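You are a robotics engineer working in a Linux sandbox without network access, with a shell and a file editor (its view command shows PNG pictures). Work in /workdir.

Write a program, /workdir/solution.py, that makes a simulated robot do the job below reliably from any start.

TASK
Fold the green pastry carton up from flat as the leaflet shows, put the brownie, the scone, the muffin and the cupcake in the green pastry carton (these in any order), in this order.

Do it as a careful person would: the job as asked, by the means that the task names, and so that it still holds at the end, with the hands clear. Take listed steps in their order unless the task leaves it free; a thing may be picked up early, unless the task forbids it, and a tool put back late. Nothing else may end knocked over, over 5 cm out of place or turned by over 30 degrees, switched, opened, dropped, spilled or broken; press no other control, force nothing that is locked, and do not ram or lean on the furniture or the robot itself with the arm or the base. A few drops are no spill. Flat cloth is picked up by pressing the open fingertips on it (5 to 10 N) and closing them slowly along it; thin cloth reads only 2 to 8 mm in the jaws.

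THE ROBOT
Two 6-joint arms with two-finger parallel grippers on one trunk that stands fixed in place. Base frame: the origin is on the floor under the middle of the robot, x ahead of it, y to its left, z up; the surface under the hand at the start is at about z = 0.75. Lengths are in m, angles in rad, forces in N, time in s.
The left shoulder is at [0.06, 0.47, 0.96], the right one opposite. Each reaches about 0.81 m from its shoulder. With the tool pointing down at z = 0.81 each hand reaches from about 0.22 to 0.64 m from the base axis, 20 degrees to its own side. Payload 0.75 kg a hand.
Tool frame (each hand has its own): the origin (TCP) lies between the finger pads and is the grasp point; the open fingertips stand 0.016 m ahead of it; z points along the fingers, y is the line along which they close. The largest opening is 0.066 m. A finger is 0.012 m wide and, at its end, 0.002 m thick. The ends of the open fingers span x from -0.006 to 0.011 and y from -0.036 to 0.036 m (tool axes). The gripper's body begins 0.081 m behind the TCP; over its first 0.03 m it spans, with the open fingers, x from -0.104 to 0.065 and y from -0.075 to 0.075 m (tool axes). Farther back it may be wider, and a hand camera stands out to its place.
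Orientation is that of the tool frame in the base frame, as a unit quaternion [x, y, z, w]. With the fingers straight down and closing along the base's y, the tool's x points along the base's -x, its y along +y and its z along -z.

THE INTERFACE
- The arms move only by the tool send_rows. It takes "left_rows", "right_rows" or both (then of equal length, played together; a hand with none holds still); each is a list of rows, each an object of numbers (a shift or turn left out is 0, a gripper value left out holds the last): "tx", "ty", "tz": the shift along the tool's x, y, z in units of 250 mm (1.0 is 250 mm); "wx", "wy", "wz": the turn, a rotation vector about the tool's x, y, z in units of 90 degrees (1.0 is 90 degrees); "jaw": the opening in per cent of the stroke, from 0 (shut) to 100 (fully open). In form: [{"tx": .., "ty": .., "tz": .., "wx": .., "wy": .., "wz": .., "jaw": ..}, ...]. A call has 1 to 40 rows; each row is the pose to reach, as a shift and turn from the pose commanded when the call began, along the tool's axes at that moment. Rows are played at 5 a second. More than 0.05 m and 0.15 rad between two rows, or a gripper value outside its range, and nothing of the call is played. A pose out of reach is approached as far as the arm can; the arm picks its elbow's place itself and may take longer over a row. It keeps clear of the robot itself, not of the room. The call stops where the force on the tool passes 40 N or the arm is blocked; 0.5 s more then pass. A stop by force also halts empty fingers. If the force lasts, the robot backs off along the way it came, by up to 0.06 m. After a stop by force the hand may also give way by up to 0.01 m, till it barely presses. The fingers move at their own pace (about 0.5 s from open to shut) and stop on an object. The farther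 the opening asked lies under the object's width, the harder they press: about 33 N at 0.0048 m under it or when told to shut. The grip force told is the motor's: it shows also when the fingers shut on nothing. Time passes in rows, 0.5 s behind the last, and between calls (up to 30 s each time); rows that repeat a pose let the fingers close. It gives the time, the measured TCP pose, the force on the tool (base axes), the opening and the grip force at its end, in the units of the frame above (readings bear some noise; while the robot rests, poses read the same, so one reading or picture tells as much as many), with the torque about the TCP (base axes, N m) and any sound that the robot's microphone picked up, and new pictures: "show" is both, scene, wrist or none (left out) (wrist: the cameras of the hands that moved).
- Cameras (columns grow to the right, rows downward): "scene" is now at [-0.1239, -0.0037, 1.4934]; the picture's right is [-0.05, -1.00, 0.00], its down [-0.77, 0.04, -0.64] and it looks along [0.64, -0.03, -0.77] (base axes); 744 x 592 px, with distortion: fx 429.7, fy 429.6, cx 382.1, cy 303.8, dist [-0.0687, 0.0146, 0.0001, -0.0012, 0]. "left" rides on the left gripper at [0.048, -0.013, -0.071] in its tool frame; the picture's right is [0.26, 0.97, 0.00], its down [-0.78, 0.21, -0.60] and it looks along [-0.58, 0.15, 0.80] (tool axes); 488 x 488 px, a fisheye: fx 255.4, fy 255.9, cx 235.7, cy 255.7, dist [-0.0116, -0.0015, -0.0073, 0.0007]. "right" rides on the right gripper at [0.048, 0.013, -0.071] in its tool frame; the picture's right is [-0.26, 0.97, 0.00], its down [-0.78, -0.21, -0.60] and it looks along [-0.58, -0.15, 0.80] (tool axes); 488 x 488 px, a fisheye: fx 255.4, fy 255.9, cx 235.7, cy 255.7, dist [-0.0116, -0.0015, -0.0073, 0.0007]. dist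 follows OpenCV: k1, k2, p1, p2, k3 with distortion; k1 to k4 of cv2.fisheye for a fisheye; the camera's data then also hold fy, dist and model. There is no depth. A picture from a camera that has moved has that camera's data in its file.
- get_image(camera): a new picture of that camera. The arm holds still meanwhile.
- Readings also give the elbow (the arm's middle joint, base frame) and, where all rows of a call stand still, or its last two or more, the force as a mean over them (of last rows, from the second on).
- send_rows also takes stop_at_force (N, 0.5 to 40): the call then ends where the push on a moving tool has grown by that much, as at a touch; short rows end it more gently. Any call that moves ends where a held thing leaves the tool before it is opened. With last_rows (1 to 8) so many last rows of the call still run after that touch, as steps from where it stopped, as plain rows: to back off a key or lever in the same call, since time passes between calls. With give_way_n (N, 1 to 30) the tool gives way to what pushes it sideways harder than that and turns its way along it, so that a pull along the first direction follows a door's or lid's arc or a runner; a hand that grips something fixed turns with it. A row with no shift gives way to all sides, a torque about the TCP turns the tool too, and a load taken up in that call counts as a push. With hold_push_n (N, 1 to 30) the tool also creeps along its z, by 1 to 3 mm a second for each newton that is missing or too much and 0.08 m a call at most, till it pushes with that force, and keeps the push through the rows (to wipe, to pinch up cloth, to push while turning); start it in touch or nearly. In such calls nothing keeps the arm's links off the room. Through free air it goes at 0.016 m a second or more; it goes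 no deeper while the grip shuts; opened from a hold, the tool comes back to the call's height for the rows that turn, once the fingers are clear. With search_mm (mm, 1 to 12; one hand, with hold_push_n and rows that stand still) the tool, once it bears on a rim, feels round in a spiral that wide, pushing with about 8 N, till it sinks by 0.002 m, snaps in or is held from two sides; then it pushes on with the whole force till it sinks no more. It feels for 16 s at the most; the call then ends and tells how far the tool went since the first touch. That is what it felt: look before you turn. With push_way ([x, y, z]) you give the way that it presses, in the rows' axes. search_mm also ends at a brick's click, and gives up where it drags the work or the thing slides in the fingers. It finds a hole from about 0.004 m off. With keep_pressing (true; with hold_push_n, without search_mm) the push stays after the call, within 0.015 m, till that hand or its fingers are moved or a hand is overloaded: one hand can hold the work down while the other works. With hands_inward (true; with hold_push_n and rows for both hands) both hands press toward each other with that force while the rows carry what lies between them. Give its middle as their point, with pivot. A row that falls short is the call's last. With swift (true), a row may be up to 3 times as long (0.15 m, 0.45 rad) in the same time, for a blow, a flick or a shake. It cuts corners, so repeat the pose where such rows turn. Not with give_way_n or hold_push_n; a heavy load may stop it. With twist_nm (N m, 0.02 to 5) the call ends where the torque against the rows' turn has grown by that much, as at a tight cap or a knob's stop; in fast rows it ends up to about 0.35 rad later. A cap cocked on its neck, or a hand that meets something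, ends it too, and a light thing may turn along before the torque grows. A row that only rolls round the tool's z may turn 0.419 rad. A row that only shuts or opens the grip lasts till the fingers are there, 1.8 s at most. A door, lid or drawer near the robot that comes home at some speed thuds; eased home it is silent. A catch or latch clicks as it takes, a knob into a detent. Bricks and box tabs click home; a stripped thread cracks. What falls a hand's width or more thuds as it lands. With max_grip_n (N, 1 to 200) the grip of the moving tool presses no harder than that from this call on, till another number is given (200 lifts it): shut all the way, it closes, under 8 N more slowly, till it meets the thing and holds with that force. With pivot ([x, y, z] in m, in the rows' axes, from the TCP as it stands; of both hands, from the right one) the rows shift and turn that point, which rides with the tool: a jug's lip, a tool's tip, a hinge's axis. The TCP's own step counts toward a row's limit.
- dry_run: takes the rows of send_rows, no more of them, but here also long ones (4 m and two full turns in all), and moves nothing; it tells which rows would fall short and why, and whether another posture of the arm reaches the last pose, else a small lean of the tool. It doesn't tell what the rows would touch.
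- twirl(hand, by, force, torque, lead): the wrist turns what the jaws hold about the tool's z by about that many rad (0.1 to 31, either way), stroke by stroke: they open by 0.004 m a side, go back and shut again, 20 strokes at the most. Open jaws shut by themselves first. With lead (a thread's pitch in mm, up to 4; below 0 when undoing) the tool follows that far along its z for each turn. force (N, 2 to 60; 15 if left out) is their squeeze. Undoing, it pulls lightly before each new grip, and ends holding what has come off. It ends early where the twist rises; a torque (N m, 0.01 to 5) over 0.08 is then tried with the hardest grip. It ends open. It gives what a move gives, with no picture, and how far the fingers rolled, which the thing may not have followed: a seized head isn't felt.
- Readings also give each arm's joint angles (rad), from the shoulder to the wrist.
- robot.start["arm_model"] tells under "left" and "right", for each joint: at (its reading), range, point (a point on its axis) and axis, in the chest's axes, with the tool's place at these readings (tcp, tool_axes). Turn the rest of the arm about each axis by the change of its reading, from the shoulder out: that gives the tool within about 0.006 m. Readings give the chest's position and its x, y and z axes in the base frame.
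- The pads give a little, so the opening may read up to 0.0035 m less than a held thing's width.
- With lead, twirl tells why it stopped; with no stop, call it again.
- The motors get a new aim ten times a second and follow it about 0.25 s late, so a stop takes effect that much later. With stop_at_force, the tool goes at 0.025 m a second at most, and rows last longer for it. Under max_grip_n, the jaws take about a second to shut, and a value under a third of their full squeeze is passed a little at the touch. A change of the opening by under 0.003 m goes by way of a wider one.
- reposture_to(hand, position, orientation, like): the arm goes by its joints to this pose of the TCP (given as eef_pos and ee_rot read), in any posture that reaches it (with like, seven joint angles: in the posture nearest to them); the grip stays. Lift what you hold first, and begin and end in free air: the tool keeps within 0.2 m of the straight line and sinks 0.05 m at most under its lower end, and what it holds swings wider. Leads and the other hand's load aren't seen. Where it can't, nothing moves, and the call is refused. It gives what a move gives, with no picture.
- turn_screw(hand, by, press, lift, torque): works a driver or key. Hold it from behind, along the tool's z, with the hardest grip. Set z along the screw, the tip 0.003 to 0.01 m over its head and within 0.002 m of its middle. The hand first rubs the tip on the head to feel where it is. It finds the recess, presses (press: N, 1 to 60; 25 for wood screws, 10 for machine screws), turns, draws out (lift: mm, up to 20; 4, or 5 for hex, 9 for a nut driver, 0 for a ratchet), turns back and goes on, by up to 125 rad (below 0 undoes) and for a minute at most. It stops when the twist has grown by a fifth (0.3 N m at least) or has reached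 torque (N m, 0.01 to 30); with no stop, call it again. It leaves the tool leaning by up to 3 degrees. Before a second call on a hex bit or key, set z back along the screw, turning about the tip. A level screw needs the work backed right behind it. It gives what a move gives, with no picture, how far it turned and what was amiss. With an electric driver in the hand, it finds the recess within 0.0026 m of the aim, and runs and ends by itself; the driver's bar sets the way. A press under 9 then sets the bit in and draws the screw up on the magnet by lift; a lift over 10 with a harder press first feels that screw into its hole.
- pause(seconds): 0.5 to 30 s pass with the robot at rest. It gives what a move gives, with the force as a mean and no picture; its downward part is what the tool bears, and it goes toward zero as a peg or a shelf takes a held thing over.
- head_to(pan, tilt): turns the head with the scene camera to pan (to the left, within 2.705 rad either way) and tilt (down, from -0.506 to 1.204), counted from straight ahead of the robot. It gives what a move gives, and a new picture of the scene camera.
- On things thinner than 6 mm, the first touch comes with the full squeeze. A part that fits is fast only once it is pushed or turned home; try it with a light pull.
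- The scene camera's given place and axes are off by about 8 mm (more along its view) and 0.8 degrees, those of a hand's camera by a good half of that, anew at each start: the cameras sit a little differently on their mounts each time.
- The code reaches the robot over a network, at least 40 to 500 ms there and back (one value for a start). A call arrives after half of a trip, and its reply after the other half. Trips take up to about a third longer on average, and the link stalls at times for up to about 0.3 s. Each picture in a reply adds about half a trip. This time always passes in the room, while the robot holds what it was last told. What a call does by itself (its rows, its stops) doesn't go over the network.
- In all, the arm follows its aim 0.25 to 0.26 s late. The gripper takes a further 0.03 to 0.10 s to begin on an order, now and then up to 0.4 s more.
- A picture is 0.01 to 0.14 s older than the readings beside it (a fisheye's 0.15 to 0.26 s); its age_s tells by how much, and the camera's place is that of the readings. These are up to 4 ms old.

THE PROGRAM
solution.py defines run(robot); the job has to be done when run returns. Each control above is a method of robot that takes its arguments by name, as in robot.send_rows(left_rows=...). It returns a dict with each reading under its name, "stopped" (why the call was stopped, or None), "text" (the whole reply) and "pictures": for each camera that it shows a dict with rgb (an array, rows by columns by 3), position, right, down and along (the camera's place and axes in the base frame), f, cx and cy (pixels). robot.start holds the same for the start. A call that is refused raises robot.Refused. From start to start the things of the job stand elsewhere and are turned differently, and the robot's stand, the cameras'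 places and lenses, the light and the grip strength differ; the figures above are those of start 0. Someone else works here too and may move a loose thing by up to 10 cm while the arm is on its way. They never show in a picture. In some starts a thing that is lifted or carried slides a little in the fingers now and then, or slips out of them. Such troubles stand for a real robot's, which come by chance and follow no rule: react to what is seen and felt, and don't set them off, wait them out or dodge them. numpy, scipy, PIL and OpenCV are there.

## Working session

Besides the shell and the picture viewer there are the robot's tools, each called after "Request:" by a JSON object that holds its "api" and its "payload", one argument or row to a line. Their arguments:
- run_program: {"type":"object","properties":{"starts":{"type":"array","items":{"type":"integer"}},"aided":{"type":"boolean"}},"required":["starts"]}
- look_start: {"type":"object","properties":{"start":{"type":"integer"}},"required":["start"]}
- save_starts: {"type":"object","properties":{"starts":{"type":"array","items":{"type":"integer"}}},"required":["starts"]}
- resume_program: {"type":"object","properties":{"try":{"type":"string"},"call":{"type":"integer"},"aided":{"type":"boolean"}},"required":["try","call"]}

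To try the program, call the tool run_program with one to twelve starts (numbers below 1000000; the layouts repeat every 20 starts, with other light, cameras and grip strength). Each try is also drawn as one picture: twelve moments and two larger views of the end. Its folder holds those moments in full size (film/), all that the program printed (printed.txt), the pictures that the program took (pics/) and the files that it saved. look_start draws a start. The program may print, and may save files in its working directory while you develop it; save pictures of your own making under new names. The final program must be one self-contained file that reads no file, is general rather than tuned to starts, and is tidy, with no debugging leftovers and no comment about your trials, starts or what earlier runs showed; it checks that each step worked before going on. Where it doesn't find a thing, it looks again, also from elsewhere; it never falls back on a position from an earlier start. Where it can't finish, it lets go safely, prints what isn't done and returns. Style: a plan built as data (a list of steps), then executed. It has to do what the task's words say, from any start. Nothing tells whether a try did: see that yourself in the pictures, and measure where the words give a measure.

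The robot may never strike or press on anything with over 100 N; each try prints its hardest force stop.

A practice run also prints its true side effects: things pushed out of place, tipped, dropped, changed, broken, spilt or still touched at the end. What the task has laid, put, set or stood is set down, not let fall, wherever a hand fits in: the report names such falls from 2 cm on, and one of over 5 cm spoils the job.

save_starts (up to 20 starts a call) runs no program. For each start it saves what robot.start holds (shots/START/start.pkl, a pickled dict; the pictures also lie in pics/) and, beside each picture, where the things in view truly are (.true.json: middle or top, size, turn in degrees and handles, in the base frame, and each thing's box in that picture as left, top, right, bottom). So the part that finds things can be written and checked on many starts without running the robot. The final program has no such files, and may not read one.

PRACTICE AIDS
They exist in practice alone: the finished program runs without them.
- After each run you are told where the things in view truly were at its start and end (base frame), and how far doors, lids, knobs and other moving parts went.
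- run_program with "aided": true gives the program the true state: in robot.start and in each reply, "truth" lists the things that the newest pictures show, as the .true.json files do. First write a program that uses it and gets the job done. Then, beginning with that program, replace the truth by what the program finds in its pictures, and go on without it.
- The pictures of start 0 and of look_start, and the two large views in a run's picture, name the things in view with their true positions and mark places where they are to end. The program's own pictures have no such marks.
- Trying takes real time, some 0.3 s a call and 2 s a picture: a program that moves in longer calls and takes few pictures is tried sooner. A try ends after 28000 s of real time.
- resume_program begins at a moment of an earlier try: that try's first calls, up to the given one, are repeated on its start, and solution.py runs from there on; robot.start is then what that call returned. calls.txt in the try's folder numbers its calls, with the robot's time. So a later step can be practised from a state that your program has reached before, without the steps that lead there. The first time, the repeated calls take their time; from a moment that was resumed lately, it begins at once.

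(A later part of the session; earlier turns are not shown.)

View /workdir/v/a.png

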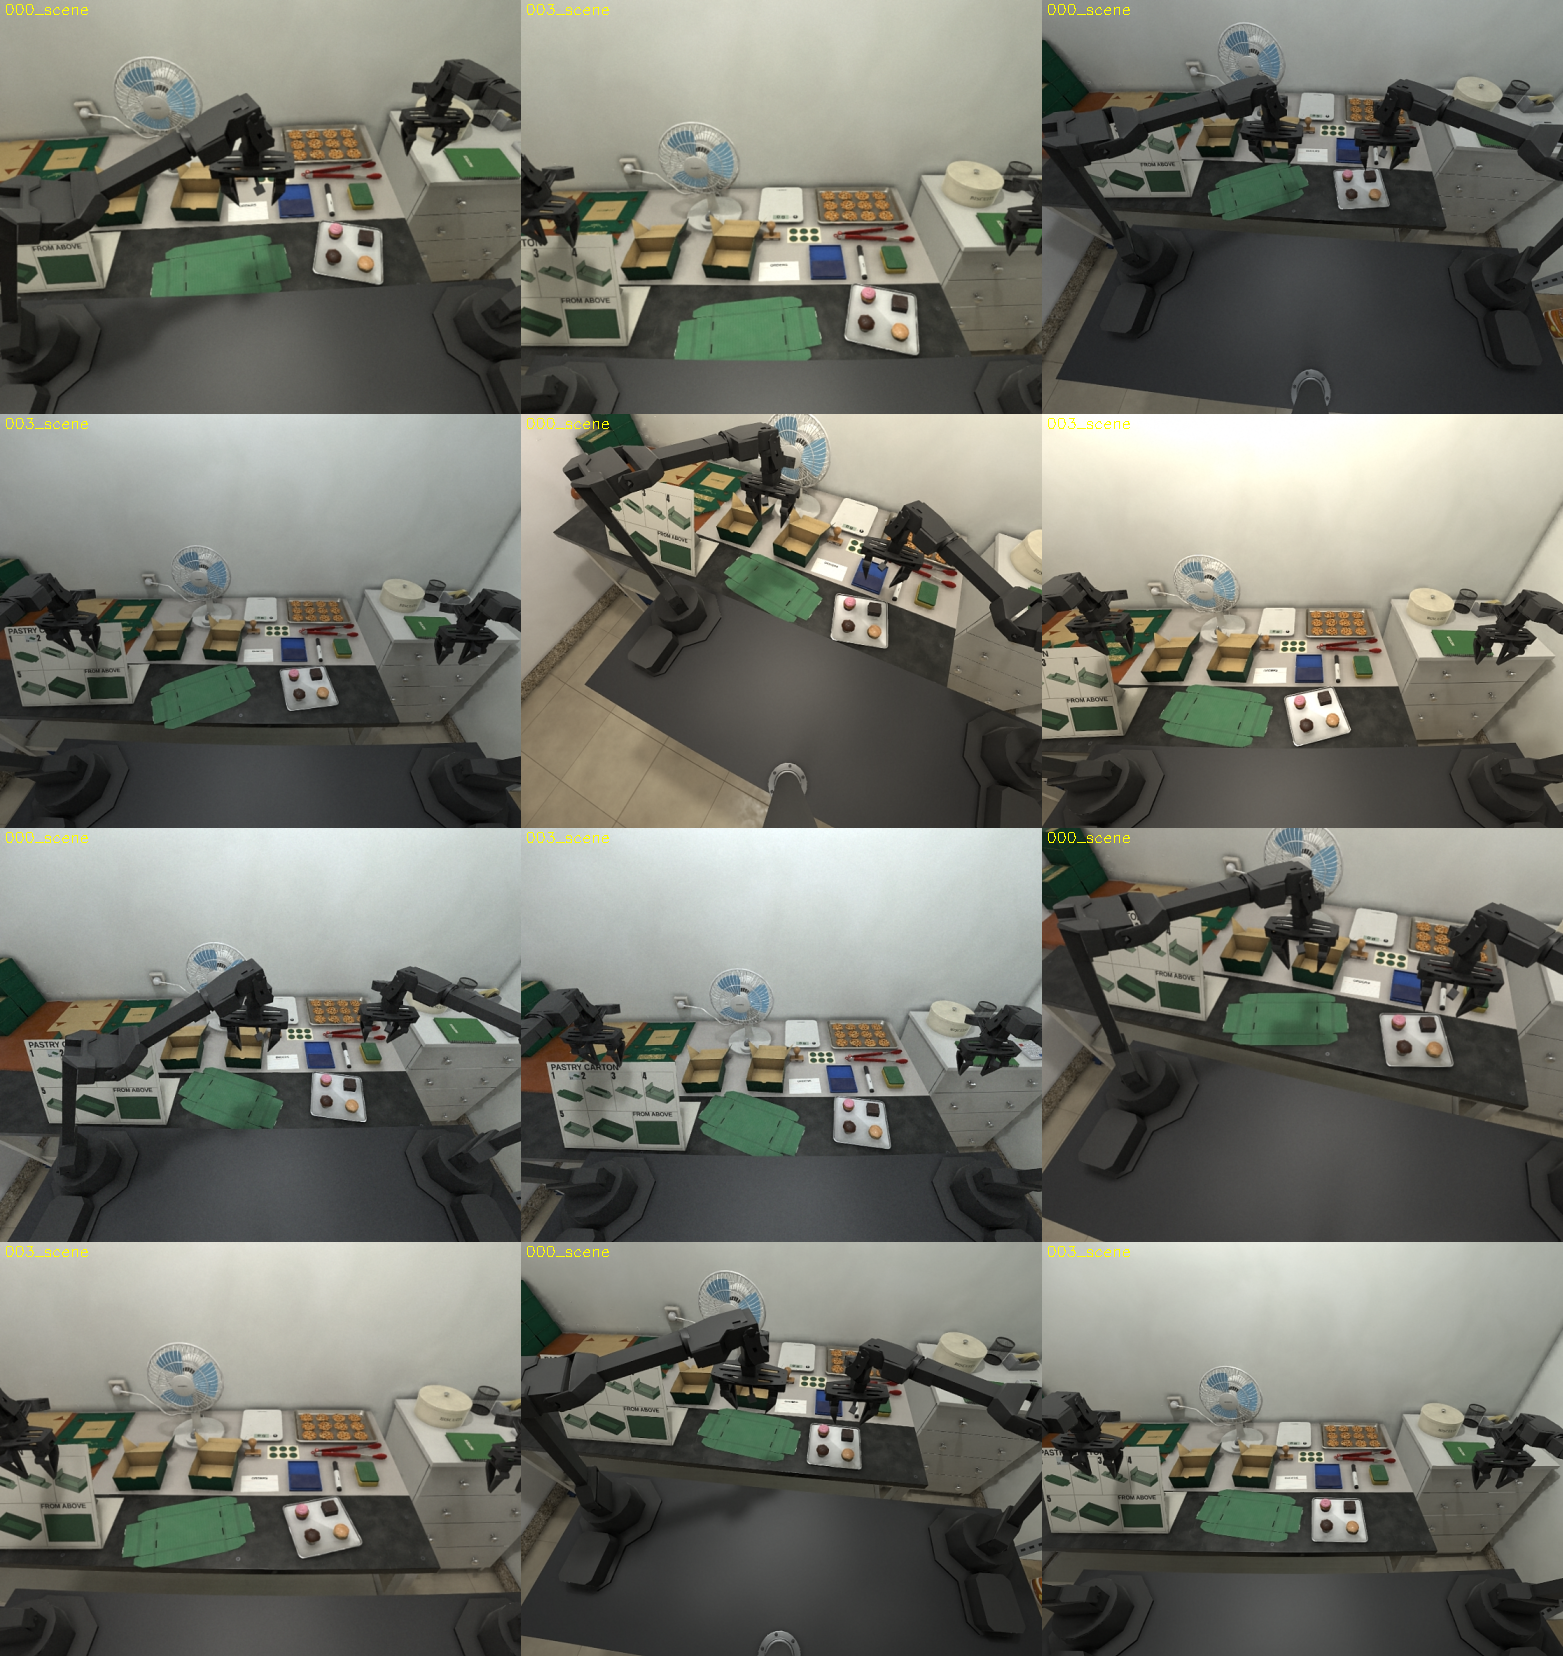

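```bash
cd /workdir; grep -n "now" lib2.py lib3.py lib4.py lib5.py lib6.py | head; cat runs/043_start12/solution.py | tail -60 | cut -c1-220
```

```text
lib2.py:47:        ang=' '.join(f"{''.join(w[0] for w in n.split()[1:])}={x['now']:.0f}" for n,x in sorted(T.items()) if 'now' in x)
lib2.py:58:    KNOWN.update({k:x['now'] for k,x in things(g.last).items() if 'now' in x}); return KNOWN.get('carton '+n,0)
lib2.py:81:    return f"[{'/'.join('%.0f'%T['carton '+n]['now'] if 'carton '+n in T else '?' for n in names)} w{g.last[h+'_width']*1e3:.1f} g{g.last[h+'_gripper_force']:.0f} F{','.join('%.0f'%x for x in g.last[h+'_contact_force'])} c{c[0]:.0f},{c[1]:.0f}]"
lib3.py:28:        ang='/'.join('%.0f'%T['carton '+n]['now'] if 'carton '+n in T else '?' for n in s.names)
            else: lever(inner(),gap,42,b,152,28 if b<40 else 17,16,58,45,F=5,spare=6,extra=2,end=17)
        else: return
    if first<=3<=last:
        for k in range(6):
            a=ang(g,n[0])
            if a>54: break
            keep(); gap=min(30,61-47.3*cosd(a)); print('outer',round(gap))
            if a<10: lever(outer(),7,47.3,a,0,36,16,80,60,F=7,spare=11)
            else: lever(outer(),gap,47.3,a,103+(gap-15)*0.3,34,16,80,60,F=7,chunk=11)
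    if ang(g,n[0])<45 or last<4: return
    keep(); upright(g,1,n); upright(g,-1,n); print('hook'); s=outer(); ok=hook2(s,ang(g,n[0]),beta(g,n)); a,z,rho,w,t=s.where()
    if ok:
        s.run([s.M(a+w/2,z-k,0,w,0,N) for k,N in ((1,5),(2,10),(2,12),(2,12))],'press')
        s.run([s.M(a+w/2,z,0,w,0),s.M(a+w/2,z,0,16),s.M(a+w/2,z,0,16)],'let')
    s.rise(85)
def oblique(sv,side,A,B,pitch,flip,N=0,share=1,spare=0):
    """finger tips at (t,a,z) of an end wall"""
    C=lambda x: np.array([side*x[0],sv*(x[1]+100.8),x[2]],float)
    a,b=C(A),C(B); w=np.linalg.norm(b-a); d=(b-a)/w
    e0=np.cross(d,UP)*side*sv; e0/=np.linalg.norm(e0); n0=np.cross(d,e0); n0*=np.sign(n0[2])
    e=e0*cosd(pitch)+n0*sind(pitch); n=n0*cosd(pitch)-e0*sind(pitch)
    x=-e*flip; R=np.array([x,np.cross(-n,x),-n]).T
    return (a+b)/2e3,R,pct(max(0,w+spare)),[0,0,-N],(a+(b-a)*share)*1e-3
def close_end(g,sv,side=1,flip=1,r=33,w=56,drag=8,da0=35):
    n=endnames(sv); s=Sec(g,(0,sv*100.8),90*sv,n); alpha,b=ang(g,n[0]),beta(g,n); tB=-18
    K=lambda a: 46.8*np.array([cosd(a+1),sind(a+1)])+[0,0.75]
    tip=lambda a,phi: K(a)+r*np.array([-cosd(phi),-sind(phi)])+0.75*np.array([-sind(phi),cosd(phi)])
    def atB(B,da,dz,p,N=0,share=1): return oblique(sv,side,(tB+math.sqrt(w*w-da*da-dz*dz),B[0]-da,B[1]-dz),(tB,*B),p,flip,N,share)
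    def atA(A,da,dz,p,N=0): return atB(A+[da,dz],da,dz,p,N,0)
    def where():
        p,R=g.tip('left'); y=R[:,1]*np.sign(R[:,1]@[-side,sv,0])
        print('        ',*[np.round([x[0]*side,x[1]*sv-100.8,x[2]],1) for x in (p*1e3-y*s.w()/2,p*1e3+y*s.w()/2)])
    phi0=alpha+b-180; A0=tip(alpha,phi0)+[4,0]
    s.over(atA(A0+[2,8],da0,12,0),90); rows=[]
    for k in np.linspace(0,1,7): rows.append(atA(tip(alpha+2*k,phi0*(1-k)-4*k)+[4*(1-k),0],da0,12+2*k,0,k))
    s.run(rows,'down')
    for a,phi in ((65,2),(72,9),(78,16),(83,24)):
        A=tip(max(a,alpha),phi); sh=drag*min(1,(a-58)/22); s.run([atA(A-[sh,0],da0,14,3,3)]*2,'lev')
    B=tip(83,24)+[da0-drag,14]; where()
    s.run([atB(B-[0,1],da0,14,3,N) for N in (5,8,8)],'land'); where()
    for da,dz,p,N,inw,down in ((32,18,5,13,0,1),(29,21,9,15,1,2),(27,21,14,15,2,3.5),(27,21,19,15,3,4.5)):
        s.run([atB(B-[inw,down],da,dz,p,N)]*2,'press'); where()
    t=tB+math.sqrt(w*w-27**2-21**2); A=np.array([t,B[0]-3-27,B[1]-4.5-21])
    def about(da,dz,p,N=0,share=0): return oblique(sv,side,A,A+[-math.sqrt(max(0,w*w-da*da-dz*dz)),da,dz],p,flip,N,share)
    s.run([about(27,23,16,8,1),about(27,26,12,3,1),about(28,29,8),about(28,29,8)],'lift'); where()
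    s.run([about(34,29,5),about(40,28,2),about(46,24,0),about(50,18,0),about(50,18,0)],'swing'); where()
    s.run([about(53,12,0),about(55.3,6,0),about(55.99,0,0),about(55.99,0,0)],'swung'); where()
    pose=lambda a,z,b,N,spare=0: oblique(sv,side,(t,a,z),(t,b,z),0,flip,N,0.3,spare)
    s.run([pose(A[1],A[2],A[1]+k,1) for k in (50,44,38)]+[pose(A[1],A[2],A[1]+38,1)],'near')
    s.run([pose(-5.3-30*cosd(phi),45-30*sind(phi),b,2) for phi,b in ((48,3),(57,1.5),(64,1),(70,0.75),(70,0.75))],'sq')
    s.run([pose(-5.3-29*cosd(phi),45-29*sind(phi),0.75,2,-12) for phi in (76,82,88,90,90,90,90,90)],'light',max_grip_n=3)
    for z,N in ((15,4),(14,6),(13,8)): s.run([pose(-5.3,z,0.75,N,-6)]*2,'push')
    s.run([pose(-5.3,13,0.75,8,-6)]*4,'grip',max_grip_n=9)
    for z,N in ((12,14),(11,18),(9,20)): s.run([pose(-5.3,z,0.75,N,-6)]*2,'push')
    s.run([pose(-5.3,10,0.75,12,-6)]*4,'grip',max_grip_n=200)
    for ro in (3,6,9): s.run([oblique(sv,side,(t,-5.3,10-ro*0.105),(t,0.75,10),0,flip,15,0,-9)]*2,'roll')
    s.run([pose(-5.3,11,0.75,0,-6)]+[pose(-5.3-k*0.7,11+k*0.3,0.75+k*0.3,0) for k in (4,12,24,36,50,50)],'let'); s.rise(85)
def run(robot):
    g=resumed(robot); close_end(g,1)
    print('calls',g.calls)
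```

```bash
cd /workdir; grep -n "^def \|^class " lib5.py lib6_latch.py; sed -n '/^def long_wall/,/^def hook/p' lib5.py | cut -c1-200 | head -90; sed -n '/^def upright/,/^def oblique/p' lib6_latch.py | cut -c1-200 | head -50
```

```text
lib5.py:1:def steps(keys,jaw=3.4,turn=5.):
lib5.py:5:def guarded(f):
lib5.py:12:def lever(s,gap,L,a0,theta,rho,N,safe,low,F=6,spare=4,chunk=14,extra=0,N1=None,tip=30,end=None):
lib5.py:59:def ear(s,su,sv,N=16,anchor=(12,-37),key=((-37,3),(-24,14),(-11,21),(2,22),(14,18),(22,8),(25,-4),(22,-14),(18,-20),(15,-23)),rho=10):
lib5.py:68:def upright(g,su,names,theta=89):
lib5.py:74:def hook2(s,alpha,beta,r=33,rho=-15,drag=10):
lib5.py:93:def carry(g,x,y,su,tol=0.012):
lib5.py:103:def raise_wall(g,su,sv,rho,keep):
lib5.py:117:def one_end(g,sv,keep,first=0,last=9):
lib6_latch.py:1:def oblique(sv,side,A,B,pitch,flip,N=0,share=1,spare=0):
lib6_latch.py:9:def close_end(g,sv,side=1,flip=1,r=33,w=56,drag=8,da0=35):
```

```bash
cd /workdir; sed -n '68,73p;93,150p' lib5.py | cut -c1-210
```

```text
def upright(g,su,names,theta=89):
    nm='back' if su>0 else 'front'; s=Sec(g,(su*61,0),0 if su>0 else 180,names); a=ang(g,nm+' wall'); gap=22; N=10
    w0=gap+42.2*cosd(min(a,80))+8; s.over(s.A(-gap,48,6,w0),90)
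    s.run([s.A(-gap,k,6,w0) for k in (36,24,12,4,1)]+[s.A(-gap,0.7,6,w0,None,N*k) for k in (0.5,1,1)])
    w1=reach(gap,42.2,theta,6)+0.75; rows=[s.A(-gap,0.7,6,w,None,N) for r,w in steps([(6,w0),(6,w1)])]
    s.run(rows+rows[-1:],'up'); s.run(rows[::-1][1:]+[s.A(-gap,0.7,6,w0,None,3),s.A(-gap,4,6,w0)]); s.rise(90)
def carry(g,x,y,su,tol=0.012):
    dp=Rz(-g.psi)@(np.array([x,y,0.75])-g.o)*1e3; da=-g.psi/D
    if np.linalg.norm(dp)<tol*1e3 and abs(da)<5: return
    nm='back' if su>0 else 'front'; a=min(88,ang(g,nm+' wall')); az=0 if su>0 else 180; s=Sec(g,(su*61,0),az,[nm+' wall']); rho=a-90; r=26; print('carry',dp.round(),round(da))
    at=lambda r,w: s.M(r*cosd(a),r*sind(a)+0.75,rho,w)
    s.over(at(52,26),90); s.run([at(k,26) for k in (42,34,r,r)]+[at(r,2)[:2]+(0,)]*4)
    def moved(k,w,j):
        p,R=at(r,w)[:2]; return Rz(da*k*D)@p+dp*k*1e-3+[0,0,0.001],Rz(da*k*D)@R,j
    n=int(max(np.linalg.norm(dp)/10,abs(da)/4))+2
    s.run([moved(k,2,0) for k in np.linspace(0,1,n)]+[moved(1,2,0)]); s.run([moved(1,2,pct(26))]*3); s.rise(90)
def raise_wall(g,su,sv,rho,keep):
    nm='back' if su>0 else 'front'; az=0 if su>0 else 180; e='left' if sv>0 else 'right'; names=[nm+' wall',f'{e} {nm} ear',('front' if su>0 else 'back')+' wall']
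    for k in range(12):
        a,b=ang(g,names[0]),ang(g,names[1])
        if a>84.5: return
        keep()
        if a<12 and b<12:
            print('ear end',nm); lever(Sec(g,(su*77,sv*98.5),90*sv,names),5,57,max(0,b) if a<3 else 0,0,42,16,60,9+57*sind(max(0,b))+35*sind(a),F=5,chunk=18)
        elif a<12:
            hh=28*sind(b); print('ear edge',nm)
            lever(Sec(g,(su*61,sv*(98.5+28*cosd(b))),az,names),21,math.hypot(38.5,hh),math.atan2(hh,38.5)/D+a,0,rho,18,60,35,F=6,chunk=18)
        else:
            gap=min(45,62-42.2*cosd(a)); th=np.interp(gap,[20,30,35,40,43],[122,140,150,155,160]); print('wall',nm,round(gap),round(th))
            lever(Sec(g,(su*61,0),az,names),gap,42.2,a,th,34,17,58,48,F=7,spare=3.5,chunk=11)
def one_end(g,sv,keep,first=0,last=9):
    n=endnames(sv); az=90*sv; inner=lambda: Sec(g,(0,sv*147.6),az,n); outer=lambda: Sec(g,(0,sv*100.8),az,n)
    if first<=0:
        for su,i in ((1,4),(-1,3)):
            for k in range(2):
                keep(); print('ear',su); ear(Sec(g,(0,0),90,n),su,sv)
                if ang(g,n[i])>68: break
            else: return
    if first<=1<=last:
        for k in range(7):
            b=beta(g,n)
            if b>74: break
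            keep(); gap=min(32,61-42*cosd(b)); print('inner',round(gap))
            if b<12: lever(inner(),21,40.7,b,0,36,16,58,45,F=5,chunk=16)
            else: lever(inner(),gap,42,b,152,28 if b<40 else 17,16,58,45,F=5,spare=6,extra=2,end=17)
        else: return
    if first<=3<=last:
        for k in range(6):
            a=ang(g,n[0])
            if a>54: break
            keep(); gap=min(30,61-47.3*cosd(a)); print('outer',round(gap))
            if a<10: lever(outer(),7,47.3,a,0,36,16,80,60,F=7,spare=11)
            else: lever(outer(),gap,47.3,a,103+(gap-15)*0.3,34,16,80,60,F=7,chunk=11)
    if ang(g,n[0])<45 or last<4: return
    keep(); upright(g,1,n); upright(g,-1,n); print('hook'); s=outer(); ok=hook2(s,ang(g,n[0]),beta(g,n)); a,z,rho,w,t=s.where()
    if ok:
        s.run([s.M(a+w/2,z-k,0,w,0,N) for k,N in ((1,5),(2,10),(2,12),(2,12))],'press')
        s.run([s.M(a+w/2,z,0,w,0),s.M(a+w/2,z,0,16),s.M(a+w/2,z,0,16)],'let')
    s.rise(85)
```

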